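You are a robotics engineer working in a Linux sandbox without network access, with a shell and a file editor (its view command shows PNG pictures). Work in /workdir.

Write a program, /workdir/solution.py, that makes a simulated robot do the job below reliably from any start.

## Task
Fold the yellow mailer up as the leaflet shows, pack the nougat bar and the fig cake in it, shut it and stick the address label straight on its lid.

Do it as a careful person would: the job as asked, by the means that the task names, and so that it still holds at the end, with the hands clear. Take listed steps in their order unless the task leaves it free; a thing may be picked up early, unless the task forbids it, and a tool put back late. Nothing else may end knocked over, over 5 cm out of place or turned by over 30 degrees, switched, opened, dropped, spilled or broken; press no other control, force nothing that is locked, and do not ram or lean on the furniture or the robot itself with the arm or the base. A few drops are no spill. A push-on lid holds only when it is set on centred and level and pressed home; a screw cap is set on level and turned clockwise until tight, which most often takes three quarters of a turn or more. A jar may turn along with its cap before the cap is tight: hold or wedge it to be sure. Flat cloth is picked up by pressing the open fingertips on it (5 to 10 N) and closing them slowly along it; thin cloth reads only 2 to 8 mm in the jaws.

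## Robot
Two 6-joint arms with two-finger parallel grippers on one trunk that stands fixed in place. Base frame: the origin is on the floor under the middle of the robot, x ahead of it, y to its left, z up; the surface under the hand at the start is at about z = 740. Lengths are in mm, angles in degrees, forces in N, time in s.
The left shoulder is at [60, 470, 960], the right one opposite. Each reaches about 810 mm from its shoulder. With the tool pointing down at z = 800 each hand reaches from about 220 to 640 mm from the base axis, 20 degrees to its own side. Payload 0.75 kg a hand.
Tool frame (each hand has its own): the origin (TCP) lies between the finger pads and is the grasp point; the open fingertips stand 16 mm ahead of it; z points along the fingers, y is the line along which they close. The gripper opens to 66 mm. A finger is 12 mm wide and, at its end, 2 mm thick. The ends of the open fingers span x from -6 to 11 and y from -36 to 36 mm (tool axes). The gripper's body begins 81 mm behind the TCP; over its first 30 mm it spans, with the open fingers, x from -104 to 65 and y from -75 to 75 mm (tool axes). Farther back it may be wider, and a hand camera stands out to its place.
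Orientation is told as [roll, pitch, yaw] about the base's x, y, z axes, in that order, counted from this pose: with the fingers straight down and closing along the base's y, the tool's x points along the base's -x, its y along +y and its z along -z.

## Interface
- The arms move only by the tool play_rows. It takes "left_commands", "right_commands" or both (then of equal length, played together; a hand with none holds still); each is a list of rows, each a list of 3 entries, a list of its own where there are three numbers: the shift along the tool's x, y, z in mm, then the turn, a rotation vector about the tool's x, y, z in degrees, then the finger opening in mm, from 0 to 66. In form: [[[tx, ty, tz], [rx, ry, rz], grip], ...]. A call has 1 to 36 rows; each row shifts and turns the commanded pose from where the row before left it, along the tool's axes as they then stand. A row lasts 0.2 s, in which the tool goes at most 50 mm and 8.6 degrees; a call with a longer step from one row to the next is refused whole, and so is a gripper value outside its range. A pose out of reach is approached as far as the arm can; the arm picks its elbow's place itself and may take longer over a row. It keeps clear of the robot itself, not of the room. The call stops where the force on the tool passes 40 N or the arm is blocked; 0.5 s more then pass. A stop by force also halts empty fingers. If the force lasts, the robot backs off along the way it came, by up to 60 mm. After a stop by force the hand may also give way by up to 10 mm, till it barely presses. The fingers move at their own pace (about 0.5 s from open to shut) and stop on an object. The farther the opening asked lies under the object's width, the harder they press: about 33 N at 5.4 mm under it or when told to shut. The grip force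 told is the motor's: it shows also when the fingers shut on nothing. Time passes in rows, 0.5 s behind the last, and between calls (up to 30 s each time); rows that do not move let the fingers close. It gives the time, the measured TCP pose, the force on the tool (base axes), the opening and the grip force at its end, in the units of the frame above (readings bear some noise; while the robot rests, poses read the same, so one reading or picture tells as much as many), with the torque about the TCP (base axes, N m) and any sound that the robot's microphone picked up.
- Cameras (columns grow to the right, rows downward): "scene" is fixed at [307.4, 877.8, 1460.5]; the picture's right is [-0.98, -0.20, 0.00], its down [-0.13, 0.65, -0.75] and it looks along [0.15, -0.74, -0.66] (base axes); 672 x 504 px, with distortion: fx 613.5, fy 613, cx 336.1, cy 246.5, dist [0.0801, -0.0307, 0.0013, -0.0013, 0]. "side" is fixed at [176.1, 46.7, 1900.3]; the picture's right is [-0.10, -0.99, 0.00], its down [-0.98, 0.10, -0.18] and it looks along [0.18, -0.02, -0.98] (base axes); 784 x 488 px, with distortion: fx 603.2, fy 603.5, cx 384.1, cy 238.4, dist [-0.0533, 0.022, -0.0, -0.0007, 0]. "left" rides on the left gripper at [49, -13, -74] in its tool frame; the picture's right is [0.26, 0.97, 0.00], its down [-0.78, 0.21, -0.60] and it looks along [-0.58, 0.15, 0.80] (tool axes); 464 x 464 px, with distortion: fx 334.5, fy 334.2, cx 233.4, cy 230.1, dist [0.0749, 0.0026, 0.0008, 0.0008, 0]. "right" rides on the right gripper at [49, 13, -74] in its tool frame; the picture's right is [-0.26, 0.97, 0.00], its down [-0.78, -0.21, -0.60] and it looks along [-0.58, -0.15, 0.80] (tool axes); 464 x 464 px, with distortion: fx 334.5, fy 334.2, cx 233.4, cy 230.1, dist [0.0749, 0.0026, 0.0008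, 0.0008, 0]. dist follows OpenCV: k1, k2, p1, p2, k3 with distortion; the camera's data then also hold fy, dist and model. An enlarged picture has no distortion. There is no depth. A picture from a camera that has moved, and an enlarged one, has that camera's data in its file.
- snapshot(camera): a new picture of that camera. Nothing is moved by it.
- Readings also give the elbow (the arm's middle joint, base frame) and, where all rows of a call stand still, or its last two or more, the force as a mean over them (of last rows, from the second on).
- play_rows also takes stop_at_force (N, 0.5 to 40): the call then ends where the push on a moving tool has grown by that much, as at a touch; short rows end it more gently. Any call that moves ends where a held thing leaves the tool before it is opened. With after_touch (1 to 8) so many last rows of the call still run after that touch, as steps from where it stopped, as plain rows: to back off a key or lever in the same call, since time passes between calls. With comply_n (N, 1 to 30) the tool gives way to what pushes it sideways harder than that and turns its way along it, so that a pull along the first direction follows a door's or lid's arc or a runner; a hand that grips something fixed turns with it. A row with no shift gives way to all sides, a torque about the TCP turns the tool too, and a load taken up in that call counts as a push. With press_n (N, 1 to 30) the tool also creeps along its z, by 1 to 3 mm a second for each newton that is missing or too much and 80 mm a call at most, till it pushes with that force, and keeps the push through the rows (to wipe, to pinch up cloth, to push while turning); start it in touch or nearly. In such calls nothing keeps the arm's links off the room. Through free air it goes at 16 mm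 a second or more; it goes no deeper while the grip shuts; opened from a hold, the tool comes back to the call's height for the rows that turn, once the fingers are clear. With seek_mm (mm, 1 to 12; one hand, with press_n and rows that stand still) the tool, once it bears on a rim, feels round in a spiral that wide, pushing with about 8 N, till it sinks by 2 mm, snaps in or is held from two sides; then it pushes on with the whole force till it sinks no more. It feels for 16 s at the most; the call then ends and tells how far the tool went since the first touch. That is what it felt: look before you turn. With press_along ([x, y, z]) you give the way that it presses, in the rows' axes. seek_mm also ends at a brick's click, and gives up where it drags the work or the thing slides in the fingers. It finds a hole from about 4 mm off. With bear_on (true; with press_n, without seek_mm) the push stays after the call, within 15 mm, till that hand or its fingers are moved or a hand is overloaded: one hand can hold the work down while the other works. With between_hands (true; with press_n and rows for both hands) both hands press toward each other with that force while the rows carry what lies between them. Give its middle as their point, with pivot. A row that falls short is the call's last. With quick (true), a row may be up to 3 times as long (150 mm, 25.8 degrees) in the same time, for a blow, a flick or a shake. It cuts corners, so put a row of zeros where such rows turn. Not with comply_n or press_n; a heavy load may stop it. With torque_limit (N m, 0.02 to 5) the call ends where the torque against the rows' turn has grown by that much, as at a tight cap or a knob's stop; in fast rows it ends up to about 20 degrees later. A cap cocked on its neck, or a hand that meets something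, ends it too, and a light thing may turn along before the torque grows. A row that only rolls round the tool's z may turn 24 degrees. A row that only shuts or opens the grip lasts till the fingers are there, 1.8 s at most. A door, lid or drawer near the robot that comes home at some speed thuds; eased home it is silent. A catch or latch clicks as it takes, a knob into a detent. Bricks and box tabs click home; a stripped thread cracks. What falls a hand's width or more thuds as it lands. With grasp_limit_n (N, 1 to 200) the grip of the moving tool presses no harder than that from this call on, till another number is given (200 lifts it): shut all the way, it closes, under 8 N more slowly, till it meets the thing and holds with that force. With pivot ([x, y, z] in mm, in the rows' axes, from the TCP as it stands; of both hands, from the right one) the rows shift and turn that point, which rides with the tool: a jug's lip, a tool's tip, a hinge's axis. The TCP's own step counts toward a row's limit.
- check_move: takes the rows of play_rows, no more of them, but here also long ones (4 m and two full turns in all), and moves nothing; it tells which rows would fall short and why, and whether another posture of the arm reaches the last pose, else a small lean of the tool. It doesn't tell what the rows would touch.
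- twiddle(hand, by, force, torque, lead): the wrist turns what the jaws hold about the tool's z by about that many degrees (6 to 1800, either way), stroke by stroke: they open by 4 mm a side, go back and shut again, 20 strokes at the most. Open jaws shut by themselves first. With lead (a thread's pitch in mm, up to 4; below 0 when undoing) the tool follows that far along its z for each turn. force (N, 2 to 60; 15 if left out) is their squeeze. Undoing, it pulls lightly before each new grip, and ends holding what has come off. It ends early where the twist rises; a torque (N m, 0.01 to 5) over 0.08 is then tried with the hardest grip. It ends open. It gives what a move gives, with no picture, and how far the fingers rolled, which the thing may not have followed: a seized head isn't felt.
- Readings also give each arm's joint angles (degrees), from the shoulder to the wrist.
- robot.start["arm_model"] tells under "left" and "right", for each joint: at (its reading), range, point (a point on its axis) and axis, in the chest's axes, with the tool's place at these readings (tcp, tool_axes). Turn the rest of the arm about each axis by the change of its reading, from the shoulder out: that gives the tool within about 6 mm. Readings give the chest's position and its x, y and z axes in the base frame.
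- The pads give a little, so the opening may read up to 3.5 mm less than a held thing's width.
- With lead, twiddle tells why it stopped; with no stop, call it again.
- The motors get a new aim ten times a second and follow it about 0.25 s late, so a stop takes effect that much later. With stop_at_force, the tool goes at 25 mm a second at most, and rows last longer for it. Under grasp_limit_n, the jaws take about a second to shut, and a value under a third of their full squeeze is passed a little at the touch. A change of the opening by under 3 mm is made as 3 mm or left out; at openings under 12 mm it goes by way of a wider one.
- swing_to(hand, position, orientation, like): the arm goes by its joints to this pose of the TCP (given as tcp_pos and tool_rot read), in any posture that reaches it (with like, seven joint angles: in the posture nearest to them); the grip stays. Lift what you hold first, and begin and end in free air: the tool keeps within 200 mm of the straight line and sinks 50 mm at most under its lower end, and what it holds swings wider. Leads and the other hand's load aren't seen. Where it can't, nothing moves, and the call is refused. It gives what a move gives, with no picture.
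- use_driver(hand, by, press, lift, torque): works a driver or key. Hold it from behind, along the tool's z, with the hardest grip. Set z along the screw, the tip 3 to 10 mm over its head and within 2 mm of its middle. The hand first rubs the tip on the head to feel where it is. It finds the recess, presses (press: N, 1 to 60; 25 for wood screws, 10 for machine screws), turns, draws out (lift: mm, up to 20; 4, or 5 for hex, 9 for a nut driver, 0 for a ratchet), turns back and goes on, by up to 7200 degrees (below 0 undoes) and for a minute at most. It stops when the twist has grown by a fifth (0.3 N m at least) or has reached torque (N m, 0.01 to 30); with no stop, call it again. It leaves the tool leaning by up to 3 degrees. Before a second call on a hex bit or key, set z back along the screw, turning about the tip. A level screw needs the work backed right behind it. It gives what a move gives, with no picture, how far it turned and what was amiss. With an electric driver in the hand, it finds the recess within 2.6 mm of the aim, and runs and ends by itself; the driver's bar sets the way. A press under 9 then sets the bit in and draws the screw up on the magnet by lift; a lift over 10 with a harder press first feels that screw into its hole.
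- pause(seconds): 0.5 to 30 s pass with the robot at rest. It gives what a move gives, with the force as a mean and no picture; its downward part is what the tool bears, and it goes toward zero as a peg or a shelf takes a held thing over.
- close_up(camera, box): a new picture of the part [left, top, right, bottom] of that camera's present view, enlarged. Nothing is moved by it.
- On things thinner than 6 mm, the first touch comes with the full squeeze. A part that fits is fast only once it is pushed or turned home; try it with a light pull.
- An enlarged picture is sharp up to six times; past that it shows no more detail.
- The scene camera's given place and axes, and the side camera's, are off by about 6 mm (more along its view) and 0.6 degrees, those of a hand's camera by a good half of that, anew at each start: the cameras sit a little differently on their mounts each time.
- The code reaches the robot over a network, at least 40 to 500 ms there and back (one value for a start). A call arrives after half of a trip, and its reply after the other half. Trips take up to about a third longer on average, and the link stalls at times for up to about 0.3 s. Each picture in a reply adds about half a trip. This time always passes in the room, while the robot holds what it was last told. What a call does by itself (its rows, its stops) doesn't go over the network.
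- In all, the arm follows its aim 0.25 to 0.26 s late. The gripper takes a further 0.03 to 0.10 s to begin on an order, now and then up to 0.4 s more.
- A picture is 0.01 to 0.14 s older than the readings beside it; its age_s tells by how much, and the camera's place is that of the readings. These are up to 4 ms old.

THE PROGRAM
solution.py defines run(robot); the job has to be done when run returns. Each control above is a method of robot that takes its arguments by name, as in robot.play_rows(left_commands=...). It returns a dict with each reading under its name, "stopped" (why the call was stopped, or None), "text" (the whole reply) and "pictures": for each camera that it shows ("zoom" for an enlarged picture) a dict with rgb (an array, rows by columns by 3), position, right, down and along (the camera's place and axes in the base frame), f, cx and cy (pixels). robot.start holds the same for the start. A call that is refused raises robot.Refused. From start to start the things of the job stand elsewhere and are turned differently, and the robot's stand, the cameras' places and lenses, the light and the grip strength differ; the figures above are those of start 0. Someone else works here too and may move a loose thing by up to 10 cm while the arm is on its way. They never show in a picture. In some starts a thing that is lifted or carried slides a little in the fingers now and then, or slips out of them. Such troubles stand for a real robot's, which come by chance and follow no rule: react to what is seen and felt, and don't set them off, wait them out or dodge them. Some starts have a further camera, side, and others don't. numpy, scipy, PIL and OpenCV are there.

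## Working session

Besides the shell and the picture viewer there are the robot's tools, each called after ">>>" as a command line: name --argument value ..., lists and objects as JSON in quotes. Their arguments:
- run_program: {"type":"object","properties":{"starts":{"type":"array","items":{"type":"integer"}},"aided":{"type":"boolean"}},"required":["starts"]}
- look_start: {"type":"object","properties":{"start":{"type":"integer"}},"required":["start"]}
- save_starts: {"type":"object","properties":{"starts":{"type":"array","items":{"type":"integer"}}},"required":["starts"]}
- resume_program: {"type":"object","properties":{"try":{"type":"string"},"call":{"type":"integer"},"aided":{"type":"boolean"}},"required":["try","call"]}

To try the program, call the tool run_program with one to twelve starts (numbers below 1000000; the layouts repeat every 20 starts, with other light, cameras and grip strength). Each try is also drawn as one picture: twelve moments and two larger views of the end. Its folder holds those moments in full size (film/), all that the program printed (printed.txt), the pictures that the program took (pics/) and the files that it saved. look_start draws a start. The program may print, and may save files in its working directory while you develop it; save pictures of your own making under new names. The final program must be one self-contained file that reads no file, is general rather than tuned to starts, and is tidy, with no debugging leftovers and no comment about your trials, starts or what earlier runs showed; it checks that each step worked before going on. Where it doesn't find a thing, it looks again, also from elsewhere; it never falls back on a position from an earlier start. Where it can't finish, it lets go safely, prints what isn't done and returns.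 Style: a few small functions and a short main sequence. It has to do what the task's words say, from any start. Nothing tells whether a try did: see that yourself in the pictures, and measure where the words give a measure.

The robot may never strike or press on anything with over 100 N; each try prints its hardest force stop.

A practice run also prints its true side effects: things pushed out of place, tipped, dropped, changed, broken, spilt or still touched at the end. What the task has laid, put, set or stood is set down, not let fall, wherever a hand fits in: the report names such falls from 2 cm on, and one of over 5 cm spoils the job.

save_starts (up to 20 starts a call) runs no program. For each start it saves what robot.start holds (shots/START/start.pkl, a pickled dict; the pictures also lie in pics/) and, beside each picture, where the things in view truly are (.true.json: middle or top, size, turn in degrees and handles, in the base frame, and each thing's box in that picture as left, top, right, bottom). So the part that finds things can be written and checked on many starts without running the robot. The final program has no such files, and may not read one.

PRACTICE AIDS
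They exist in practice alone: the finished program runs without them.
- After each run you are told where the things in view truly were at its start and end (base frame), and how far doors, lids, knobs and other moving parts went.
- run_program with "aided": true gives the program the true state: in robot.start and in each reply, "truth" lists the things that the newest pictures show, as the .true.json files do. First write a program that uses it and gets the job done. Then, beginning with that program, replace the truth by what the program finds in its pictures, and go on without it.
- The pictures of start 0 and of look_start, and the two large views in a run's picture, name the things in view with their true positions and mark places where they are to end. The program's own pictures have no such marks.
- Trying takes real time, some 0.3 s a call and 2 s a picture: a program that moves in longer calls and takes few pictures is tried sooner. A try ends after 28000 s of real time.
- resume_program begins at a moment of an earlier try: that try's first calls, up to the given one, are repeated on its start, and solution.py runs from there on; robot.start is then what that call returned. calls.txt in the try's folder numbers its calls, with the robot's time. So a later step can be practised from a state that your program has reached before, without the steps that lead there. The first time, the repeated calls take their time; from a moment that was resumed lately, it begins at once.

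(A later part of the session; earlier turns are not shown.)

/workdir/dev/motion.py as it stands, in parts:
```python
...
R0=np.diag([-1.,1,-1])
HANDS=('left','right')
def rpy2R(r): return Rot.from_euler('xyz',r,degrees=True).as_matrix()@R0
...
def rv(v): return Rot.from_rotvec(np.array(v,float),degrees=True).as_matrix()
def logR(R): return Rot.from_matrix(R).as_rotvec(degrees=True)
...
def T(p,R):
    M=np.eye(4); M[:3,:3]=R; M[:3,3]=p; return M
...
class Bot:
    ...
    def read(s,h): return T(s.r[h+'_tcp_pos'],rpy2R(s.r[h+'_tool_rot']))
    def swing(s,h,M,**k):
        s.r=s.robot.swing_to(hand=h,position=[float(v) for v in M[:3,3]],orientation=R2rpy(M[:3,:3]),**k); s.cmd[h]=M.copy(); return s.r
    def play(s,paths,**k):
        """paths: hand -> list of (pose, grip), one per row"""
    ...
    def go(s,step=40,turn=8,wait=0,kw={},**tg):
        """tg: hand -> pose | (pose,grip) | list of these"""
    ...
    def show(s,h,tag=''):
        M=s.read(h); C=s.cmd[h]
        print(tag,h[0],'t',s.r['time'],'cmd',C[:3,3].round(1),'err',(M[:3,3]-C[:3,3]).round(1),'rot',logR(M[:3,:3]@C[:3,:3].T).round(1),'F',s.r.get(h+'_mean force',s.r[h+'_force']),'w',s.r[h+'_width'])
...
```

```bash
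cd /workdir; head -62 runs/004_start11/printed.txt
```

```text
0 l t 5.3 cmd [355.2 102.3 830. ] err [1.9 2.4 4.1] rot [ 0.1 -0.1  0.3] F [-6.41, 8.52, 1.75] w 66.0
[50.9, 32.2, 0.0, 87.4, -0.2, 60.5, -22.0]
1 l t 8.9 cmd [330.5 103.6 890. ] err [  1.1   2.  -12.5] rot [1.3 0.7 0.5] F [4.82, -5.56, -4.42] w 66.0
[53.4, 26.4, 0.0, 88.2, -0.2, 66.8, -109.3]
2 l t 11.6 cmd [341.9  98.7 950. ] err [ -0.3  -0.6 -10.2] rot [ 1.2  0.5 -0.5] F [7.88, -9.66, -0.13] w 66.0
[49.6, 13.5, 0.0, 97.7, 9.7, 52.1, -74.0]
3 l t 14.1 cmd [354.4  90.4 830. ] err [ 0.8 -3.2  7.5] rot [-0.7 -0.5 -0.1] F [1.28, -1.26, 3.72] w 66.0
[46.1, 22.1, 0.0, 114.0, 54.7, 18.9, -76.1]
4 l t 16.9 cmd [339.   87.6 890. ] err [  4.9   0.9 -24.7] rot [-1.8 22.  22.8] F [7.8, -9.7, 1.2] w 66.0
[46.6, 16.6, 0.0, 121.5, 91.2, 16.3, -169.4]
5 l t 18.9 cmd [359.   90.6 950. ] err [ -8.2   5.  -74.5] rot [ 35.7 -43.5 -95.7] F [3.8, 0.1, -4.3] w 66.0
[51.8, 13.7, 0.0, 122.8, 125.8, 1.0, -167.1]
6 l t 19.9 cmd [338.3  86.1 830. ] err [14.9  8.5 47.9] rot [-19.   32.1  99.6] F [2.9, 1.4, -1.5] w 66.0
[51.9, 13.7, 0.0, 122.3, 126.2, 0.2, -165.8]
7 l t 23.9 cmd [345.9 109.4 890. ] err [-14.8  17.4  50.9] rot [-20.8  33.   99. ] F [-8.2, 5.53, -1.05] w 66.0
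[40.7, 12.4, 0.0, 101.4, 28.9, 59.4, -125.5]
8 l t 27.1 cmd [309.3  61.7 950. ] err [84.3 76.2 43.8] rot [-20.   32.6  99.7] F [4.81, -6.45, 2.12] w 66.0
[53.5, 14.5, 0.0, 86.8, -22.3, 68.4, -153.3]
9 l t 31.5 cmd [343.7  93.2 830. ] err [ 0.6  1.2 55.8] rot [-20.1  32.6  98.8] F [4.61, -4.55, 0.81] w 66.0
[41.8, 19.0, 0.0, 105.9, 42.1, 42.8, -93.0]
10 l t 35.8 cmd [381.8  73.3 890. ] err [-20.7  89.5  16.7] rot [-19.5  32.4  99.4] F [6.37, -4.7, -4.66] w 66.0
[43.4, 4.2, 0.0, 123.5, 14.9, 19.0, 47.0]
11 l t 39.4 cmd [380.6  99.7 950. ] err [-41.9  93.   16.4] rot [-20.1  32.8  99.5] F [-2.84, 4.46, -3.69] w 66.0
[51.5, 3.8, 0.0, 104.8, -14.5, 64.1, -13.9]
12 l t 42.2 cmd [342.3  65.3 830. ] err [30.  34.6 56.2] rot [-20.7  32.7  98.8] F [-6.88, 4.51, 1.87] w 66.0
[40.6, 16.4, 0.0, 114.5, 62.4, 25.9, -128.5]
13 l t 47.3 cmd [351.6  71.6 890. ] err [15.3 67.6 27.4] rot [-18.9  32.5  99.2] F [2.71, -2.93, -5.16] w 66.0
[34.7, 14.6, 0.0, 105.4, 38.9, 51.3, 41.0]
still l t 51.0 cmd [330.  60. 850.] err [52.2 43.  57.1] rot [-20.5  32.8  98.7] F [-7.37, 6.32, 0.75] w 66.0
still l t 51.8 cmd [330.  60. 850.] err [52.3 42.9 57.2] rot [-20.6  32.9  98.7] F [-6.74, 5.55, 1.02] w 66.0
still l t 52.6 cmd [330.  60. 850.] err [52.4 42.5 57.1] rot [-20.6  32.9  98.7] F [-6.5, 5.51, 1.03] w 66.0
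still l t 53.4 cmd [330.  60. 850.] err [52.5 42.4 57.2] rot [-20.6  32.9  98.7] F [-5.97, 5.31, 1.06] w 66.0
above l t 55.1 cmd [330.  60. 780.] err [48.2  3.7 69. ] rot [-20.3  33.   99.1] F [-6.74, 6.59, 2.58] w 0.0
press l t 56.5 cmd [330.  60. 768.] err [47.2 -2.7 71.5] rot [-20.3  33.   99.1] F [-6.78, 7.2, 2.94] w 0.0
press l t 58.0 cmd [330.  60. 764.] err [46.9 -4.7 72.3] rot [-20.3  33.   99.1] F [-6.64, 7.08, 3.03] w 0.0
press l t 59.4 cmd [330.  60. 760.] err [46.4 -7.6 73.8] rot [-20.3  33.   99. ] F [-6.47, 7.19, 3.3] w 0.0
press l t 60.9 cmd [330.  60. 756.] err [46.  -9.3 74. ] rot [-20.3  33.1  99.1] F [-6.93, 7.34, 3.09] w 0.0
press l t 62.3 cmd [330.  60. 752.] err [ 44.9 -12.3  74.7] rot [-20.3  33.   99. ] F [-6.32, 7.02, 3.35] w 0.0
press l t 63.8 cmd [330.  60. 748.] err [ 45.1 -13.4  75.3] rot [-20.4  32.9  99.1] F [-6.56, 7.69, 3.45] w 0.0
press l t 65.2 cmd [330.  60. 744.] err [ 45.2 -16.   75.1] rot [-20.4  32.9  99.1] F [-6.65, 7.41, 3.52] w 0.0
press l t 66.6 cmd [330.  60. 740.] err [ 45.3 -17.6  76.3] rot [-20.3  33.   99.1] F [-6.4, 7.34, 3.61] w 0.0
press l t 68.1 cmd [330.  60. 736.] err [ 44.2 -20.2  77.1] rot [-20.3  33.   99.1] F [-6.56, 7.18, 3.65] w 0.0
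up l t 70.2 cmd [330.  60. 850.] err [51.4 39.2 43.1] rot [-18.9  33.1  99.4] F [8.35, -7.05, -3.34] w 66.0
0 r t 75.8 cmd [ 348.9 -104.2  830. ] err [ 0.3 -1.3  5. ] rot [ 0.2 -0.3 -0.2] F [-6.44, -8.16, 0.79] w 66.0
[51.6, 30.9, 0.0, 89.5, -0.1, 59.3, -21.4]
1 r t 79.5 cmd [351.4 -89.5 890. ] err [ -0.8  -3.1 -15. ] rot [-1.3  1.1 -0.3] F [0.07, 0.08, -6.19] w 66.0
[52.4, 30.7, 0.0, 81.5, 0.0, 69.5, -110.6]
2 r t 82.2 cmd [358.9 -76.6 950. ] err [ -0.7   1.  -11.2] rot [-1.1  0.9  0.4] F [8.15, 10.21, -0.06] w 66.0
[49.7, 18.6, 0.0, 90.3, 9.7, 54.5, -73.5]
3 r t 84.6 cmd [337.7 -79.  830. ] err [1.3 2.8 6.3] rot [ 0.5 -0.5 -0. ] F [1.87, 0.81, 3.26] w 66.0
[49.1, 21.9, 0.0, 114.5, 53.3, 17.0, -72.3]
4 r t 87.4 cmd [ 363.2 -106.1  890. ] err [ -8.    5.5 -21.1] rot [ -0.7  15.9 -16. ] F [-0.7, 2.5, -4.9] w 66.0
[43.5, 16.1, 0.0, 121.1, 84.7, 18.9, -174.5]
5 r t 93.1 cmd [ 349.7 -108.7  950. ] err [ 9.2  8.7 -5.8] rot [  0.   14.2 -13.9] F [-6.52, -8.3, -1.58] w 66.0
[54.8, 16.3, 0.0, 92.3, 169.3, -57.5, -83.9]
6 r t 94.9 cmd [350.8 -85.9 830. ] err [ 4.7 -9.6 89.9] rot [-15.9 -37.8  87.8] F [-6.4, -9.5, -1.6] w 66.0
[53.5, 23.2, 0.0, 85.2, 175.3, -66.2, -59.1]
7 r t 97.7 cmd [333.4 -87.  890. ] err [ -7.6 -38.1  67.1] rot [-16.3 -36.7  87.9] F [4.89, 8.43, -1.61] w 66.0
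[60.6, -0.9, 0.0, 122.5, 134.7, -25.9, -70.9]
8 r t 99.3 cmd [353.5 -78.6 950. ] err [-43.6 -42.6  20.7] rot [-22.5 -25.   34.7] F [2.7, 6.9, -1.1] w 66.0
[55.2, -5.1, 0.0, 123.9, 174.6, -19.3, -131.8]
9 r t 103.8 cmd [353.8 -71.6 830. ] err [ 14.1 -71.4  46.2] rot [-21.5 -25.9  34.6] F [-4.98, -8.35, 1.05] w 66.0
```

```bash
cd /workdir; cat > tmp/k1.py <<'EOF'
import sys; sys.path.insert(0,'dev')
from motion import *
from scipy.optimize import least_squares
st,log=pickle.load(open('runs/004_start11/log.pkl','rb'))
def fk(q,sg,P):
    a1,off,a2,a3,o4=P[:5]
    q1,q2,_,q4,q5,q6,q7=q
    R=rv([0,0,-sg*q1]); p=np.array([60,sg*470,960.])
    R=R@rv([0,q2,0]); p=p+R@rv([0,off,0])@[0,0,a1]
    R=R@rv([0,q4,0]); p=p+R@rv([0,o4,0])@[0,0,a2]+R@[P[5],0,0]*0
    R=R@rv([0,0,-sg*q5*P[6]])@rv([0,q6,0])@rv([0,0,-sg*q7*P[7]]); p=p+R@[0,0,a3]
    return T(p,R)
import itertools
for h,sg in(('left',1),('right',-1)):
  for s5,s7 in itertools.product((1,-1),(1,-1)):
    def res(x):
        o=[]
        for l in log:
            r=l['r']; M=fk(r[h+'_joint angles'],sg,list(x)+[0,s5,s7])
            o+=list(M[:3,3]-r[h+'_tcp_pos'])+list(3*logR(M[:3,:3].T@rpy2R(r[h+'_tool_rot'])))
        return o
    s=least_squares(res,[305.8,11.25,300,200,0]); print(h,s5,s7,s.x.round(2),np.sqrt(np.mean(s.fun.reshape(-1,6)**2,0)).round(2))
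EOF
python3 tmp/k1.py
```

```text
left 1 1 [ 3.0568e+02  1.1240e+01  2.9991e+02  1.9975e+02 -3.0000e-02] [0.26 0.24 0.31 0.12 0.2  0.18]
left 1 -1 [ 3.0568e+02  1.1240e+01  2.9991e+02  1.9975e+02 -3.0000e-02] [2.6000e-01 2.4000e-01 3.1000e-01 1.6000e-01 1.9000e-01 2.1913e+02]
left -1 1 [216.24  51.19 260.18  23.85  -1.32] [ 39.32  55.32  25.66  67.39  62.49 166.56]
left -1 -1 [216.24  51.19 260.18  23.85  -1.32] [3.9320e+01 5.5320e+01 2.5660e+01 9.7840e+01 1.8000e-01 2.1801e+02]
right 1 1 [305.82  11.19 300.36 199.62  -0.  ] [0.17 0.18 0.24 0.09 0.21 0.16]
right 1 -1 [305.82  11.19 300.36 199.62  -0.  ] [1.7000e-01 1.8000e-01 2.4000e-01 1.3000e-01 2.1000e-01 2.2096e+02]
right -1 1 [314.64  12.05 320.45 157.29   7.45] [ 43.94  32.56   5.7   47.78  33.05 117.29]
right -1 -1 [314.64  12.05 320.45 157.29   7.45] [4.3940e+01 3.2560e+01 5.7000e+00 6.1450e+01 1.9000e-01 2.2687e+02]
```

```bash
cd /workdir; cat > dev/kin.py <<'EOF'
SIDE={'left':1,'right':-1}
QLO=np.array([-175,-104,2,-175,-105,-175.]); QHI=np.array([175,70,178,175,126,175.])
def Rz(a): c,s=np.cos(np.radians(a)),np.sin(np.radians(a)); return np.array([[c,-s,0],[s,c,0],[0,0,1]])
def Ry(a): c,s=np.cos(np.radians(a)),np.sin(np.radians(a)); return np.array([[c,0,s],[0,1,0],[-s,0,c]])
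def Rx(a): c,s=np.cos(np.radians(a)),np.sin(np.radians(a)); return np.array([[1,0,0],[0,c,-s],[0,s,c]])
L1=np.hypot(60,300); OFF=np.degrees(np.arctan2(60,300)); L2=300.; L3=199.7
def chain(h,q):
    sg=SIDE[h]; S=np.array([60,sg*470,960.])
    A=Rz(-sg*q[0]); B=A@Ry(q[1]); E=S+B@[60,0,300]; C=B@Ry(q[2]); W=E+C[:,2]*L2
    D=C@Rz(-sg*q[3]); R=D@Ry(q[4])@Rz(-sg*q[5])
    return T(W+R[:,2]*L3,R),[S,S,E,W,W,W],[-sg*A[:,2],A[:,1],A[:,1],-sg*C[:,2],D[:,1],-sg*R[:,2]]
def fk(h,q): return chain(h,q)[0]
def jac(h,q):
    M,P,A=chain(h,q)
    return np.array([np.r_[np.cross(a,M[:3,3]-p),a] for p,a in zip(P,A)]).T
def ik(h,M,near=None):
    sg=SIDE[h]; w=M[:3,3]-M[:3,2]*L3-[60,sg*470,960.]
    q1=-sg*np.degrees(np.arctan2(w[1],w[0])); r=np.hypot(w[0],w[1]); d=np.linalg.norm(w)
    c=(d*d-L1*L1-L2*L2)/(2*L1*L2)
    if abs(c)>1: return None
    bend=np.arccos(c); up=np.arctan2(r,w[2])-np.arctan2(L2*np.sin(bend),L1+L2*np.cos(bend))
    q2=np.degrees(up)-OFF; q3=np.degrees(bend)+OFF
    G=(Rz(-sg*q1)@Ry(q2+q3)).T@M[:3,:3]
    a=np.degrees(np.arctan2(G[1,2],G[0,2])); b=np.degrees(np.arccos(np.clip(G[2,2],-1,1))); c=np.degrees(np.arctan2(G[2,1],-G[2,0]))
    q=np.array([q1,q2,q3,-sg*a,b,-sg*c])
    if near is not None:
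        o=np.array([q1,q2,q3,-sg*a+180,-b,-sg*c+180])
        for v in (q,o): v[[3,5]]=near[[3,5]]+(v[[3,5]]-near[[3,5]]+180)%360-180
        if np.abs(o-near).sum()<np.abs(q-near).sum(): q=o
    return q
def q6(v): return np.array(v)[[0,1,3,4,5,6]]
EOF
cat dev/motion.py dev/kin.py > solution.py; cat >> solution.py <<'EOF'
def jmove(b,qs,wait=0,n=None):
    P={}
    k=1
    for h,q in qs.items():
        q0=b.q[h]
        while True:
            Ms=[fk(h,q0+(q-q0)*j/k) for j in range(k+1)]
            if all(np.linalg.norm(A[:3,3]-B[:3,3])<40 and np.linalg.norm(logR(A[:3,:3].T@B[:3,:3]))<8 for A,B in zip(Ms,Ms[1:])): break
            k+=1
    k=max(k,n or 1)
    for h,q in qs.items():
        q0=b.q[h]; P[h]=[(fk(h,q0+(q-q0)*min(1,j/k)),b.grip[h]) for j in range(1,k+1+wait)]; b.q[h]=q
    return b.play(P)
def run(robot):
    b=Bot(robot); b.q={h:ik(h,b.cmd[h],q6(b.r[h+'_joint angles'])) for h in HANDS}
    out=[]
    def rec(tag): out.append((tag,{h:b.q[h].copy() for h in HANDS},{k:v for k,v in b.r.items() if k not in('pictures','text','truth')}))
    rng=np.random.default_rng(0)
    try:
        base={h:ik(h,T([380,SIDE[h]*130,900],R0)) for h in HANDS}
        jmove(b,base); rec('base')
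        for i in range(24):
            d=rng.choice([-1,1],6)*rng.uniform(2,4,6)*[1,1,1,3,3,3]
            if i%2: jmove(b,base,n=1+i%4); rec('move')
            else: jmove(b,{h:base[h]+d for h in HANDS},n=1+i%4); rec('move')
            if i<6:
                for k in range(2): jmove(b,dict(b.q),wait=4); rec('still')
        jmove(b,{h:base[h]-[3,3,3,9,9,9] for h in HANDS}); rec('move')
        jmove(b,base); rec('move')
        for i in range(16):
            jmove(b,{h:b.q[h]-0.25 for h in HANDS}); rec('small')
        b.r=robot.pause(seconds=20); rec('pause')
        for h in HANDS:
            b.go(**{h:(T([330,SIDE[h]*60,780],R0),0)},wait=3); b.show(h,'above')
            for z in range(768,725,-5):
                b.go(**{h:T([330,SIDE[h]*60,z],R0)}); b.show(h,'press'); b.q[h]=ik(h,b.cmd[h]); rec('press')
            b.go(**{h:T([330,SIDE[h]*160,850],R0)})
    finally: pickle.dump(out,open('out.pkl','wb'))
EOF
```

```text
(no output)
```

>>> run_program --starts '[11]' --aided true

```text
start 11: the program ran to its end; ended at 113 s after 78 calls; force stops 0; side effects: none; picture: runs/005_start11/film.png
truly, at the start (base frame, mm): yellow mailer middle [333.0, -6.0, 741.0], turned -96.0 degrees; nougat bar middle [501.0, 412.0, 748.0], turned 69.0 degrees; yellow mailer inside top [337.0, -7.0, 743.0], turned -96.0 degrees; fig cake middle [291.0, 330.0, 749.0], turned 147.0 degrees; address label middle [477.0, -396.0, 816.0], turned -68.0 degrees; yellow mailer left inner wall middle [353.0, 186.0, 741.0], turned to 0.0 degrees (shut 90.0, open 0.0); yellow mailer left wall top middle [349.0, 154.0, 741.0], turned to 0.0 degrees (shut 90.0, open 0.0); yellow mailer left outer wall middle [346.0, 121.0, 741.0], turned to -0.0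 degrees (shut 90.0, open 0.0); yellow mailer left back ear middle [432.0, 105.0, 741.0], turned to 0.0 degrees (shut 90.0, open 0.0); yellow mailer right outer wall middle [319.0, -134.0, 741.0], turned to -0.0 degrees (shut 90.0, open 0.0); yellow mailer right wall top middle [316.0, -166.0, 741.0], turned to 0.0 degrees (shut 90.0, open 0.0); yellow mailer right back ear middle [407.0, -136.0, 741.0], turned to 0.0 degrees (shut 90.0, open 0.0); yellow mailer left front ear middle [258.0, 123.0, 741.0], turned to -0.0 degrees (shut 90.0, open 0.0); yellow mailer right inner wall middle [313.0, -198.0, 741.0], turned to 0.0 degrees (shut 90.0, open 0.0); yellow mailer right front ear middle [233.0, -118.0, 741.0], turned to -0.0 degrees (shut 90.0, open 0.0); yellow mailer back wall middle [421.0, -16.0, 741.0], turned to -0.0 degrees (shut 90.0, open 0.0)
truly, at the end (base frame, mm): yellow mailer middle [332.0, -9.0, 742.0], turned -96.0 degrees; nougat bar middle [501.0, 412.0, 748.0], turned 69.0 degrees; yellow mailer inside top [336.0, -10.0, 743.0], turned -96.0 degrees; fig cake middle [291.0, 330.0, 749.0], turned 147.0 degrees; address label middle [477.0, -396.0, 816.0], turned -68.0 degrees; yellow mailer right wall top middle [316.0, -169.0, 742.0], turned to -0.0 degrees (shut 90.0, open 0.0); yellow mailer right outer wall middle [320.0, -137.0, 742.0], turned to 0.0 degrees (shut 90.0, open 0.0); yellow mailer left wall top middle [348.0, 151.0, 742.0], turned to -0.0 degrees (shut 90.0, open 0.0); yellow mailer left inner wall middle [351.0, 183.0, 742.0], turned to -0.0 degrees (shut 90.0, open 0.0); yellow mailer right inner wall middle [313.0, -201.0, 742.0], turned to -0.0 degrees (shut 90.0, open 0.0); yellow mailer left outer wall middle [344.0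, 118.0, 742.0], turned to 0.0 degrees (shut 90.0, open 0.0); yellow mailer right back ear middle [407.0, -138.0, 742.0], turned to 0.0 degrees (shut 90.0, open 0.0); yellow mailer left front ear middle [257.0, 120.0, 742.0], turned to 0.1 degrees (shut 90.0, open 0.0); yellow mailer right front ear middle [233.0, -121.0, 742.0], turned to 0.0 degrees (shut 90.0, open 0.0); yellow mailer left back ear middle [430.0, 103.0, 742.0], turned to 0.1 degrees (shut 90.0, open 0.0); yellow mailer back wall middle [420.0, -18.0, 742.0], turned to 0.0 degrees (shut 90.0, open 0.0)
truly, parts that move: yellow mailer left inner wall turns from 90 (shut) to 0 (open) degrees: 0 at the start, 0 to 0 on the way, -0 at the end; yellow mailer left wall top turns from 90 (shut) to 0 (open) degrees: 0 at the start, 0 to 0 on the way, -0 at the end; yellow mailer left outer wall turns from 90 (shut) to 0 (open) degrees: -0 at the start, -0 to 0.1 on the way, 0 at the end; yellow mailer left back ear turns from 90 (shut) to 0 (open) degrees: 0 at the start, 0 to 0.1 on the way, 0.1 at the end; yellow mailer right outer wall turns from 90 (shut) to 0 (open) degrees: -0 at the start, -0 to 0.1 on the way, 0 at the end; yellow mailer right wall top turns from 90 (shut) to 0 (open) degrees: 0 at the start, 0 to 0 on the way, -0 at the end; yellow mailer right back ear turns from 90 (shut) to 0 (open) degrees: 0 at the start, 0 to 0 on the way, 0 at the end; yellow mailer left front ear turns from 90 (shut) to 0 (open) degrees: -0 at the start, -0 to 0.1 on the way, 0.1 at the end
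above l t 92.4 cmd [330.  60. 780.] err [0.7 2.3 3. ] rot [ 0.2 -0.2  0.1] F [-5.69, 9.14, 3.0] w 0.0
press l t 93.2 cmd [330.  60. 768.] err [1.4 1.3 4.1] rot [ 0.2 -0.2  0.1] F [-6.3, 9.3, 3.0] w 0.0
press l t 94.1 cmd [330.  60. 763.] err [1.8 0.2 5.1] rot [ 0.1 -0.3  0.1] F [-3.7, 6.6, 3.9] w 0.0
press l t 94.9 cmd [330.  60. 758.] err [1.6 0.3 5.1] rot [ 0.1 -0.3  0.1] F [-4.0, 6.2, 4.2] w 0.0
press l t 95.7 cmd [330.  60. 753.] err [ 1.6 -0.1  5.1] rot [ 0.1 -0.3  0.1] F [-4.1, 7.2, 4.2] w 0.0
press l t 96.6 cmd [330.  60. 748.] err [ 2.2 -0.6  9. ] rot [-0.2 -0.5  0.2] F [-3.9, 6.5, 9.7] w 0.0
press l t 97.4 cmd [330.  60. 743.] err [ 3.  -1.8 13.9] rot [-0.5 -0.6  0.2] F [-4.9, 7.5, 15.1] w 0.0
press l t 98.3 cmd [330.  60. 738.] err [ 4.  -3.1 19.2] rot [-0.8 -0.8  0.2] F [-7.1, 11.4, 23.6] w 0.0
press l t 99.1 cmd [330.  60. 733.] err [ 4.7 -4.7 23.9] rot [-1.3 -1.   0.2] F [-8.3, 13.9, 22.6] w 0.0
press l t 99.9 cmd [330.  60. 728.] err [ 5.6 -6.2 29.2] rot [-1.7 -1.3  0.3] F [-11.3, 17.4, 29.1] w 0.0
above r t 103.8 cmd [330. -60. 780.] err [ 1.3 -1.   3.4] rot [ 0.2 -0.3  0.3] F [-6.11, -9.62, 2.31] w 0.0
press r t 104.7 cmd [330. -60. 768.] err [ 1.3 -0.9  3.7] rot [-0.1 -0.1  0.3] F [-5.9, -10.1, 3.9] w 0.0
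press r t 105.6 cmd [330. -60. 763.] err [1.6 0.  5.1] rot [ 0.  -0.2  0.3] F [-3.4, -7.1, 3.4] w 0.0
press r t 106.5 cmd [330. -60. 758.] err [2.  0.3 5.6] rot [ 0.1 -0.2  0.3] F [-3.9, -6.4, 3.5] w 0.0
press r t 107.3 cmd [330. -60. 753.] err [2.2 0.6 7.1] rot [ 0.2 -0.3  0.3] F [-4.0, -6.7, 9.6] w 0.0
press r t 108.2 cmd [330. -60. 748.] err [ 2.9  1.5 12.1] rot [ 0.4 -0.4  0.3] F [-3.7, -6.0, 12.8] w 0.0
press r t 109.0 cmd [330. -60. 743.] err [ 3.5  2.7 17.2] rot [ 0.7 -0.6  0.3] F [-7.2, -11.3, 22.2] w 0.0
press r t 109.8 cmd [330. -60. 738.] err [ 4.4  4.2 22.1] rot [ 1.  -0.8  0.3] F [-10.5, -16.1, 28.1] w 0.0
press r t 110.7 cmd [330. -60. 733.] err [ 5.4  5.7 27.1] rot [ 1.5 -1.1  0.3] F [-9.2, -14.2, 27.8] w 0.0
press r t 111.5 cmd [330. -60. 728.] err [ 6.5  7.9 32.4] rot [ 1.9 -1.4  0.3] F [-11.1, -16.5, 30.5] w 0.0
```

```bash
cd /workdir; cat > tmp/k2.py <<'EOF'
exec(open('dev/motion.py').read()+open('dev/kin.py').read())
np.set_printoptions(precision=2,suppress=True,linewidth=200)
out=pickle.load(open('runs/005_start11/out.pkl','rb'))
h='left'; prev=None
for tag,q,r in out[:10]+out[20:32]+out[38:57]:
    qr=ik(h,T(r[h+'_tcp_pos'],rpy2R(r[h+'_tool_rot'])),q[h])
    J=jac(h,qr); tau=J.T@np.r_[np.array(r[h+'_force'])/1000,r[h+'_moment']]
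    print(tag.ljust(6),r['time'],''.join('+' if x>1e-6 else '-' if x<-1e-6 else '0' for x in (q[h]-prev if prev is not None else q[h]*0)),qr-q[h],tau)
    prev=q[h]
for h in HANDS:
  E=[];Tq=[]
  for tag,q,r in out:
    if tag=='press': continue
    qr=ik(h,T(r[h+'_tcp_pos'],rpy2R(r[h+'_tool_rot'])),q[h]); J=jac(h,qr); Tq.append(J.T@np.r_[np.array(r[h+'_force'])/1000,r[h+'_moment']]); E.append(qr-q[h])
  E=np.array(E);Tq=np.array(Tq)
  print([np.polyfit(np.radians(E[:,j]),Tq[:,j],1) for j in range(6)])
EOF
python3 tmp/k2.py
```

```text
base   1.4 000000 [-0.18 -0.46 -0.59  0.    1.06 -0.28] [-0.08  0.4   2.36  0.06  1.79  0.01]
move   2.6 +++--- [-0.24 -0.43 -1.26  0.25  1.2   0.34] [-0.12 -1.61 -1.31 -0.06 -0.09  0.04]
still  4.2 000000 [-0.18 -0.35 -1.13  0.09  1.02 -0.18] [-0.   -1.97 -1.8  -0.08 -0.32  0.06]
still  5.8 000000 [-0.19 -0.32 -1.09  0.16  1.02 -0.32] [-0.37 -1.5  -1.05 -0.15  0.02  0.07]
move   7.2 ---+++ [ 0.29  1.53  0.31 -0.39  0.01  0.12] [-0.07  2.3   1.   -0.1  -0.48 -0.01]
still  8.8 000000 [ 0.29  1.49  0.22 -0.32  0.06  0.09] [-0.22  2.    0.76 -0.19 -0.53 -0.06]
still  10.5 000000 [ 0.25  1.39  0.25 -0.32 -0.    0.15] [-0.02  2.39  0.9  -0.15 -0.57 -0.1 ]
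move   11.7 ------ [0.17 1.24 1.02 0.1  0.19 0.42] [0.04 2.52 1.32 0.23 0.11 0.06]
still  13.3 000000 [ 0.05  1.16  0.9  -0.02  0.1   0.24] [0.19 2.09 1.02 0.26 0.11 0.08]
still  15.0 000000 [ 0.08  1.11  0.87 -0.02  0.07  0.36] [ 0.23  2.09  0.73  0.28 -0.13  0.06]
move   31.5 ++++++ [ 0.25 -0.97  0.82 -0.53  0.09 -0.07] [ 0.14  0.99  3.81 -0.03  2.56 -0.04]
move   32.8 ---+-- [ 0.14  1.64  0.34 -0.39  0.56  0.14] [ 0.02  2.15  1.1  -0.21  0.14 -0.03]
move   34.1 +++-++ [-0.2  -0.89  0.08  0.12 -0.61 -0.45] [-0.39 -1.8  -1.4  -0.1  -0.46 -0.02]
move   35.8 +++++- [-0.08 -0.95  0.16 -0.34 -0.46  0.21] [-0.27 -0.37  0.77 -0.24  0.55  0.01]
move   37.4 -----+ [ 0.11  1.61 -0.2  -0.02  0.79 -0.4 ] [ 0.06  1.86  0.4   0.07 -0.36 -0.04]
move   38.9 +-++-+ [-0.22  1.54 -0.68 -0.26  0.72 -0.26] [-0.72  0.14 -3.38 -0.14 -2.35 -0.08]
move   40.1 -+--+- [ 0.18 -0.89  0.66  0.2  -0.41  0.2 ] [0.   0.64 3.48 0.12 2.12 0.06]
move   41.3 -+---- [ 0.01 -0.68  0.39  0.52  0.5   0.12] [-0.01  0.44  3.28  0.31  2.39  0.06]
move   42.8 +-++++ [-0.28  1.46 -0.37 -0.36 -0.3  -0.56] [-0.24  0.41 -3.45 -0.21 -2.93 -0.04]
move   43.8 +--++- [-0.21  1.1   1.04 -0.27 -0.65  0.49] [-0.17  2.97  1.49 -0.26 -0.5   0.  ]
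move   44.9 -++--+ [-0.01 -1.26  0.56  0.28 -0.15 -0.71] [ 0.23 -1.49 -1.21  0.21 -0.08  0.01]
move   46.1 ---+++ [ 0.11  1.01  1.08 -0.54 -0.64 -0.34] [ 0.01  2.52  1.44 -0.37 -0.33 -0.08]
move   55.7 +++--- [-0.27 -0.7  -0.24 -0.49 -0.47 -0.21] [-0.27 -1.8  -1.3  -0.21 -0.32 -0.07]
small  56.6 ------ [-0.03 -0.41  0.13 -0.01 -0.02  0.05] [-0.03 -0.09  0.8  -0.11  0.48 -0.  ]
small  57.4 ------ [ 0.03 -0.13  0.29  0.17  0.21  0.24] [0.36 1.05 3.03 0.29 1.83 0.06]
small  58.3 ------ [ 0.02  0.13  0.09  0.13  0.34 -0.18] [ 0.13  0.87  2.85  0.15  1.75 -0.01]
small  59.2 ------ [ 0.16  0.4   0.22 -0.08  0.27  0.11] [0.25 1.11 1.14 0.25 0.56 0.06]
small  60.1 ------ [0.06 0.58 0.54 0.18 0.24 0.11] [0.28 1.76 2.15 0.17 1.   0.06]
small  60.9 ------ [0.01 0.91 0.35 0.37 0.34 0.07] [0.4  2.37 1.94 0.28 0.51 0.04]
small  61.8 ------ [ 0.21  1.1   0.31 -0.13  0.23  0.31] [ 0.01  1.02 -0.3   0.08 -0.5   0.04]
small  62.6 ------ [ 0.27  1.31  0.41 -0.17  0.1   0.45] [ 0.18  1.78  0.43  0.18 -0.27  0.05]
small  63.4 ------ [ 0.29  1.57  0.28 -0.13  0.36  0.53] [0.45 2.77 1.56 0.36 0.09 0.07]
small  64.3 ------ [ 0.01  1.7  -0.11  0.16  0.42 -0.21] [-0.57  2.51  1.48 -0.15 -0.09 -0.01]
small  65.1 ------ [ 0.15  1.66 -0.    0.05  0.73  0.03] [ 0.01  2.27  1.15  0.12 -0.01  0.05]
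small  65.9 ------ [0.11 1.69 0.2  0.04 0.53 0.14] [ 0.19  2.2   0.89  0.24 -0.14  0.06]
small  66.8 ------ [ 0.24  1.49  0.4  -0.07  0.49  0.46] [ 0.35  2.52  0.98  0.27 -0.15  0.05]
small  67.6 ------ [ 0.18  1.57  0.32  0.09  0.56 -0.02] [0.43 2.76 1.65 0.32 0.2  0.04]
small  68.5 ------ [0.22 1.58 0.17 0.01 0.38 0.25] [ 0.3   2.35  1.34  0.31 -0.01  0.09]
small  69.3 ------ [0.07 1.42 0.31 0.13 0.2  0.18] [ 0.12  1.9   0.35  0.19 -0.36  0.07]
pause  90.0 000000 [-0.04  0.89  0.09  0.02 -0.03  0.2 ] [ 0.15  0.38 -0.81  0.13 -0.73  0.07]
press  93.2 ++++-+ [-0.11 -0.48  0.01 -0.34  0.53  0.19] [ 0.09  0.9   3.7  -0.09  2.5  -0.04]
[array([33.04, -0.02]), array([61.48,  0.24]), array([133.03,   0.18]), array([21.11,  0.06]), array([-2.19, -0.01]), array([6.01, 0.01])]
[array([23.83,  0.04]), array([65.36,  0.08]), array([156.82,   0.58]), array([21.94, -0.03]), array([21.45, -0.08]), array([5.89, 0.02])]
```

```bash
cd /workdir; cat > dev/model.py <<'EOF'
TABLE=740.
THICK=2.8
def mirror(P): return [(-x,y) for x,y in P[::-1]]
def both(P): return P+mirror(P)
# name: (parent, hinge point, hinge axis, outline counter-clockwise in the flat blank)
PANELS={'base':(None,None,None,both([(98.2,-59),(98.2,59)])),
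 'front':('base',(0,-59),(-1,0),both([(0,-108.5),(5,-109.8),(8.7,-113.5),(10,-118.5),(95,-118.5),(95,-59)])),
 'back':('base',(0,59),(1,0),both([(95,59),(95,118)])),
 'lid':('back',(0,118),(1,0),both([(87,118),(87,232.5)])),
 'tuck':('lid',(0,232.5),(1,0),both([(82.3,232.5),(82.3,264.5),(80.8,272.2),(76.4,278.6),(70,283),(62.3,284.5)]))}
for _s,_n in ((1,'R'),(-1,'L')):
    _m=(lambda P:P) if _s>0 else mirror
    _ear=[(95,62),(145.7,62),(149.7,66),(149.7,99.5),(124,113.7),(95,115.5)]
    PANELS.update({
     'outer'+_n:('base',(_s*98.2,0),(0,-_s),_m([(98.2,-60.4),(157.2,-60.4),(157.2,60.4),(98.2,60.4)])),
     'top'+_n:('outer'+_n,(_s*157.2,0),(0,-_s),_m([(157.2,-56.2),(164,-56.2),(164,56.2),(157.2,56.2)])),
     'inner'+_n:('top'+_n,(_s*164,0),(0,-_s),_m([(164,-56.2),(220.6,-53),(220.6,53),(164,56.2)])),
     'bear'+_n:('back',(_s*95,0),(0,-_s),_m(_ear)),
     'fear'+_n:('front',(_s*95,0),(0,-_s),_m([(x,-y) for x,y in _ear[::-1]])),
     'wing'+_n:('lid',(_s*87,0),(0,-_s),_m([(87,119.5),(95,121.5),(104,126.5),(113,134.5),(123,147),(136.5,167.5),(136.5,207),(87,225)]))})
def panel_frames(ang):
    F={'base':np.eye(4)}
    for n,(par,pt,ax,_) in PANELS.items():
        if par:
            R=rv(np.array([*ax,0.])*ang.get(n,0)); c=np.array([*pt,THICK/2]); F[n]=F[par]@T(c-R@c,R)
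    return F
def box_pose(x,y,yaw): return T([x,y,TABLE],Rz(yaw))
def xf(M,P): return np.asarray(P,float)@M[:3,:3].T+M[:3,3]
class Cam:
    def __init__(s,p,pose=None):
        s.rgb=p['rgb']; s.h,s.w=s.rgb.shape[:2]
        s.f=np.array([p['f'],p.get('fy',p['f'])]); s.c=np.array([p['cx'],p['cy']]); s.dist=np.array(p.get('dist',np.zeros(5)),float)
        u,_,v=np.linalg.svd(np.array([p['right'],p['down'],p['along']]).T)
        s.told=T(p['position'],u@v); s.pose=s.told if pose is None else pose
    def project(s,P,pose=None):
        M=s.pose if pose is None else pose
        X=(np.asarray(P,float)-M[:3,3])@M[:3,:3]; z=np.maximum(X[...,2],1e-3)
        x,y=np.clip(X[...,0]/z,-2,2),np.clip(X[...,1]/z,-2,2); r=x*x+y*y; k1,k2,p1,p2,k3=s.dist
        m=np.minimum(r,1.3); g=1+k1*m+k2*m*m+k3*m**3
        return np.stack([x*g+2*p1*x*y+p2*(r+2*x*x),y*g+p1*(r+2*y*y)+2*p2*x*y],-1)*s.f+s.c
    def rays(s,uv):
        K=np.array([[s.f[0],0,s.c[0]],[0,s.f[1],s.c[1]],[0,0,1]])
        n=cv2.undistortPoints(np.asarray(uv,float).reshape(-1,1,2),K,s.dist)[:,0]
        return np.c_[n,np.ones(len(n))]@s.pose[:3,:3].T
    def on_plane(s,uv,z):
        d=s.rays(uv); return s.pose[:3,3]+d*((z-s.pose[2,3])/d[:,2])[:,None]
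def sample(im,uv):
    uv=np.asarray(uv,np.float32)
    return cv2.remap(im,uv[...,0],uv[...,1],cv2.INTER_LINEAR,borderMode=cv2.BORDER_REPLICATE)
def yellowness(c):
    c=np.asarray(c,np.float32); return (np.minimum(c[...,0],c[...,1])-c[...,2])/(c.sum(-1)+40)
def edge_points(step=5):
    out=[]
    for n,(_,_,_,P) in PANELS.items():
        P=np.array(P,float)
        for a,b in zip(P,np.roll(P,-1,0)):
            L=np.linalg.norm(b-a)
            if L<4: continue
            t=(b-a)/L; k=max(1,int((L-3)/step))
            for i in range(k): out.append((n,a+(b-a)*(i+.5)/k,t))
    return np.array([o[0] for o in out]),np.array([o[1] for o in out]),np.array([o[2] for o in out])
EN,EP,ET=edge_points()
def _free():
    out=EP+np.c_[ET[:,1],-ET[:,0]]*4
    return np.array([all(cv2.pointPolygonTest(np.array(v[3],np.float32),(float(p[0]),float(p[1])),False)<0 for v in PANELS.values()) for p in out])
FLAT=_free()
def flat_edges(cam,B,pose,reach):
    """matches the flat blank's outline to the picture: points, image normals, found places"""
    n3=np.c_[ET[FLAT,1],-ET[FLAT,0],np.zeros(FLAT.sum())]@B[:3,:3].T
    P=xf(B,np.c_[EP[FLAT],np.zeros(FLAT.sum())])
    facing=((pose[:3,3]-P)*n3).sum(1)>0
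    P[:,2]+=np.where(facing,0,THICK)
    uv=cam.project(P,pose); t=cam.project(P+np.cross([0,0,1],n3),pose)-uv
    n=np.c_[t[:,1],-t[:,0]]; n/=np.linalg.norm(n,axis=1)[:,None]+1e-9
    n*=np.sign(((cam.project(P+n3,pose)-uv)*n).sum(1))[:,None]
    s=np.arange(-reach-4,reach+4.1,.5)
    C=sample(cam.rgb.astype(np.float32),uv[:,None]+n[:,None]*s[None,:,None])
    Y=C[...,0]-C[...,2]*.7-C[...,1]*.3
    k=6; g=Y[:,:-4]-Y[:,4:]; g=g[:,k-2:-(k-2)]
    ins=C[:,:-2*k]; outs=C[:,2*k:]
    ok=(yellowness(ins)>.2)&(outs[...,1]>outs[...,0]*1.1)&(outs[...,1]>22)
    g0=np.where(ok,g,0); i=(g0/(1+(s[k:-k]/(reach*1.5))**2)).argmax(1); r=np.arange(len(i))
    w=np.clip(g[r[:,None],np.clip(i[:,None]+np.arange(-3,4),0,g.shape[1]-1)],0,None)**2
    d=s[k:-k][i]+(w*np.arange(-3,4)*.5).sum(1)/(w.sum(1)+1e-6)
    q=uv+n*d[:,None]
    good=(g0[r,i]>10)&(q>4).all(1)&(q[:,0]<cam.w-5)&(q[:,1]<cam.h-5)&(((P-pose[:3,3])@pose[:3,2])>30)
    return P[good],n[good],q[good],good
def nudge(M,x,c=None):
    c=M[:3,3] if c is None else c; R=rv(x[3:6]); return T(c-R@c+x[:3],R)@M
def fit_camera(cam,B,pose,reaches=(30,20,10,5,3),sig=(15,4),pivot=None):
    from scipy.optimize import least_squares
    x=np.zeros(6); W=np.repeat(1/np.array(sig,float),3)
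    for reach in reaches:
        P,n,q,good=flat_edges(cam,B,nudge(pose,x,pivot),reach)
        sc=max(.4,reach/6)
        f=lambda x:np.r_[((cam.project(P,nudge(pose,x,pivot))-q)*n).sum(1)/sc,x*W]
        s=least_squares(f,x,loss='cauchy',max_nfev=20); x=s.x
    e=s.fun[:-6]*sc
    cov=np.linalg.inv(s.jac.T@s.jac+1e-9*np.eye(6))
    return nudge(pose,x,pivot),dict(n=int((abs(e)<1).sum()),all=len(e),rms=float(np.median(abs(e))) if len(e) else 9,sd=np.sqrt(np.diag(cov)),e=e,good=good,x=x,cov=cov)
def draw(cam,B,ang={},pose=None,im=None,s=1):
    im=cv2.resize(cam.rgb[...,::-1],None,fx=s,fy=s) if im is None else im
    F=panel_frames(ang)
    for n,v in PANELS.items():
        P=np.array(v[3]+v[3][:1],float); P=np.concatenate([np.linspace(a,b,8) for a,b in zip(P,P[1:])])
        uv=(cam.project(xf(B@F[n],np.c_[P,np.full(len(P),THICK)]),pose)+.5)*s-.5
        cv2.polylines(im,[np.round(uv*16).astype(np.int32)],False,(255,0,255),1,cv2.LINE_AA,4)
    return im
EOF
cat > tmp/v1.py <<'EOF'
exec(open('dev/motion.py').read()+open('dev/kin.py').read()+open('dev/model.py').read())
np.set_printoptions(precision=1,suppress=True,linewidth=200)
st,log=pickle.load(open('runs/004_start11/log.pkl','rb'))
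B=box_pose(332.6,-6.3,-96.1); ims=[]
for l in log:
    h=l['cam']; c=Cam(l['pic']); M=T(l['r'][h+'_tcp_pos'],rpy2R(l['r'][h+'_tool_rot']))
    pose,i=fit_camera(c,B,c.told,pivot=M[:3,3])
    print(h[0],q6(l['r'][h+'_joint angles']),i['n'],i['all'],round(i['rms'],2),'dp',i['x'][:3],'rot tool',M[:3,:3].T@i['x'][3:],'sd',i['sd'])
    ims.append(cv2.resize(draw(c,B,pose=pose),(300,300),interpolation=cv2.INTER_AREA))
cv2.imwrite('tmp/a.png',np.vstack([np.hstack(ims[k*5:k*5+5]) for k in (0,1,3)]))
EOF
time python3 tmp/v1.py
```

```text
l [ 50.9  32.2  87.4  -0.2  60.5 -22. ] 106 109 0.08 dp [-0.4 -7.1 -4.9] rot tool [ 2.8 -3.2  2.8] sd [0.3 0.2 0.5 0.1 0.  0.1]
l [  53.4   26.4   88.2   -0.2   66.8 -109.3] 62 66 0.14 dp [-13.5  -9.1   2.3] rot tool [-2.7 -0.7  4.1] sd [4.  2.3 5.4 0.6 2.1 0.5]
l [ 49.6  13.5  97.7   9.7  52.1 -74. ] 131 131 0.11 dp [-2.7 -9.3  0.6] rot tool [-0.8 -3.4  2.2] sd [0.8 0.6 0.7 0.2 0.1 0.1]
l [ 46.1  22.1 114.   54.7  18.9 -76.1] 78 80 0.07 dp [12.2 -0.9  1.8] rot tool [-1.5 -2.2  1.2] sd [0.7 1.1 0.8 0.2 0.1 0.1]
l [  46.6   16.6  121.5   91.2   16.3 -169.4] 116 116 0.1 dp [9.  0.6 1.8] rot tool [-1.9  1.2  1.3] sd [1.2 0.6 0.5 0.1 0.1 0.2]
l [  51.8   13.7  122.8  125.8    1.  -167.1] 103 103 0.06 dp [10.   3.6 -0.2] rot tool [-1.   0.7  1. ] sd [1.3 1.  0.7 0.1 0.1 0.2]
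l [  51.9   13.7  122.3  126.2    0.2 -165.8] 101 101 0.07 dp [9.2 4.  0.3] rot tool [-1.   0.8  0.9] sd [1.3 1.1 0.7 0.1 0.1 0.2]
l [  40.7   12.4  101.4   28.9   59.4 -125.5] 116 123 0.1 dp [ -2.5 -10.2   4.7] rot tool [-3.5 -1.9  3. ] sd [1.1 0.7 0.9 0.2 0.1 0.1]
l [  53.5   14.5   86.8  -22.3   68.4 -153.3] 77 85 0.07 dp [-11.7   4.2 -10.9] rot tool [-4.  -0.1  3.1] sd [1.4 1.6 0.4 0.4 0.3 0.1]
l [ 41.8  19.  105.9  42.1  42.8 -93. ] 117 120 0.08 dp [ 5.6 -7.5  5.9] rot tool [-2.2 -2.9  2. ] sd [0.9 0.4 0.5 0.1 0.1 0.1]
l [ 43.4   4.2 123.5  14.9  19.   47. ] 98 102 0.08 dp [10.3  5.4 -3.7] rot tool [ 2.1 -0.7  1.1] sd [0.3 0.3 0.9 0.1 0.1 0.1]
l [ 51.5   3.8 104.8 -14.5  64.1 -13.9] 176 181 0.08 dp [-2.4 -5.3 -8.6] rot tool [ 3.1 -2.6  2.9] sd [0.2 0.2 0.4 0.1 0.1 0. ]
l [  40.6   16.4  114.5   62.4   25.9 -128.5] 105 105 0.09 dp [ 9.  -2.3  5. ] rot tool [-2.7 -0.5  1.5] sd [1.1 0.9 1.2 0.3 0.1 0.2]
l [ 34.7  14.6 105.4  38.9  51.3  41. ] 103 103 0.13 dp [ 8.3 -0.4 -1.2] rot tool [4.  0.5 2.6] sd [0.3 0.4 0.7 0.1 0.1 0. ]
l [ 44.2  36.1  92.9  45.7  38.4 113.1] 7 7 0.03 dp [-4.  -2.4 -7.9] rot tool [0.  3.4 2.8] sd [ 9.8 10.8  9.6  3.1  3.4  3.2]
r [ 51.6  30.9  89.5  -0.1  59.3 -21.4] 100 106 0.11 dp [-5.2  3.8 -2.3] rot tool [ 2.1 -1.1 -1.6] sd [0.4 0.5 0.8 0.2 0.1 0.1]
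r [  52.4   30.7   81.5    0.    69.5 -110.6] 47 52 0.09 dp [ 0.1  6.2 -2.4] rot tool [ 0.8  2.  -1.7] sd [1.7 3.5 5.7 0.9 1.5 0.7]
r [ 49.7  18.6  90.3   9.7  54.5 -73.5] 114 118 0.12 dp [-3.   3.8 -2.1] rot tool [ 1.8  0.9 -1.7] sd [1.1 0.6 0.5 0.1 0.2 0.1]
r [ 49.1  21.9 114.5  53.3  17.  -72.3] 71 72 0.09 dp [-6.3  1.5 -3.4] rot tool [ 1.6 -0.2 -2.4] sd [1.4 1.2 0.8 0.2 0.1 0.3]
r [  43.5   16.1  121.1   84.7   18.9 -174.5] 109 109 0.1 dp [-4.3 -1.2 -5.1] rot tool [-0.5  1.5 -2.3] sd [1.1 0.6 0.4 0.1 0.1 0.2]
r [ 54.8  16.3  92.3 169.3 -57.5 -83.9] 84 89 0.07 dp [-9.2  1.  -2.7] rot tool [ 1.2 -1.6 -1.6] sd [0.7 0.9 0.7 0.2 0.2 0.1]
r [ 53.5  23.2  85.2 175.3 -66.2 -59.1] 73 78 0.1 dp [-8.2  1.9 -2.4] rot tool [ 0.4 -2.4 -1.5] sd [0.8 0.8 0.4 0.3 0.2 0.1]
r [ 60.6  -0.9 122.5 134.7 -25.9 -70.9] 96 99 0.08 dp [-8.4  1.5 -6.2] rot tool [ 0.6 -1.7 -2.4] sd [0.3 0.7 1.2 0.1 0.2 0.1]
r [  55.2   -5.1  123.9  174.6  -19.3 -131.8] 121 124 0.09 dp [-12.5   0.9  -7.4] rot tool [ 1.3  0.3 -2.4] sd [0.4 0.8 0.9 0.1 0.1 0.1]
r [ 60.7  23.3 100.9 140.2 -58.   19.1] 45 52 0.14 dp [-4.2  2.2  2.9] rot tool [-2.2 -0.7 -1.6] sd [1.  1.7 0.5 0.7 0.4 0.2]
r [ 54.2  10.  107.2 169.7 -50.4 107.2] 111 117 0.14 dp [-5.8 -5.6 -2.3] rot tool [-1.2  1.3 -1.8] sd [0.4 0.3 0.2 0.1 0.1 0. ]
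r [ 53.2  -3.2 120.3 170.3 -25.8 175.5] 125 127 0.08 dp [-13.5   0.2  -7. ] rot tool [ 1.1  1.5 -2. ] sd [0.8 1.  0.8 0.2 0.1 0.1]
r [ 53.2  -3.2 120.5 170.4 -25.3 175.5] 129 130 0.1 dp [-13.2  -0.2  -7.3] rot tool [ 0.9  1.4 -2.1] sd [0.9 1.1 0.8 0.2 0.1 0.2]
r [ 52.3  -3.3 120.5 173.8 -26.2 175.5] 134 135 0.09 dp [-13.8   0.1  -7.5] rot tool [ 1.   1.4 -2.1] sd [0.8 1.  0.7 0.1 0.1 0.1]
r [ 51.1  16.3 112.2 174.3 -13.9 174.7] 98 98 0.07 dp [-12.3  -0.9  -7.4] rot tool [ 0.2  1.3 -2.4] sd [1.  1.  0.7 0.2 0.1 0.2]
real	0m1.444s
user	0m1.489s
sys	0m0.116s
```

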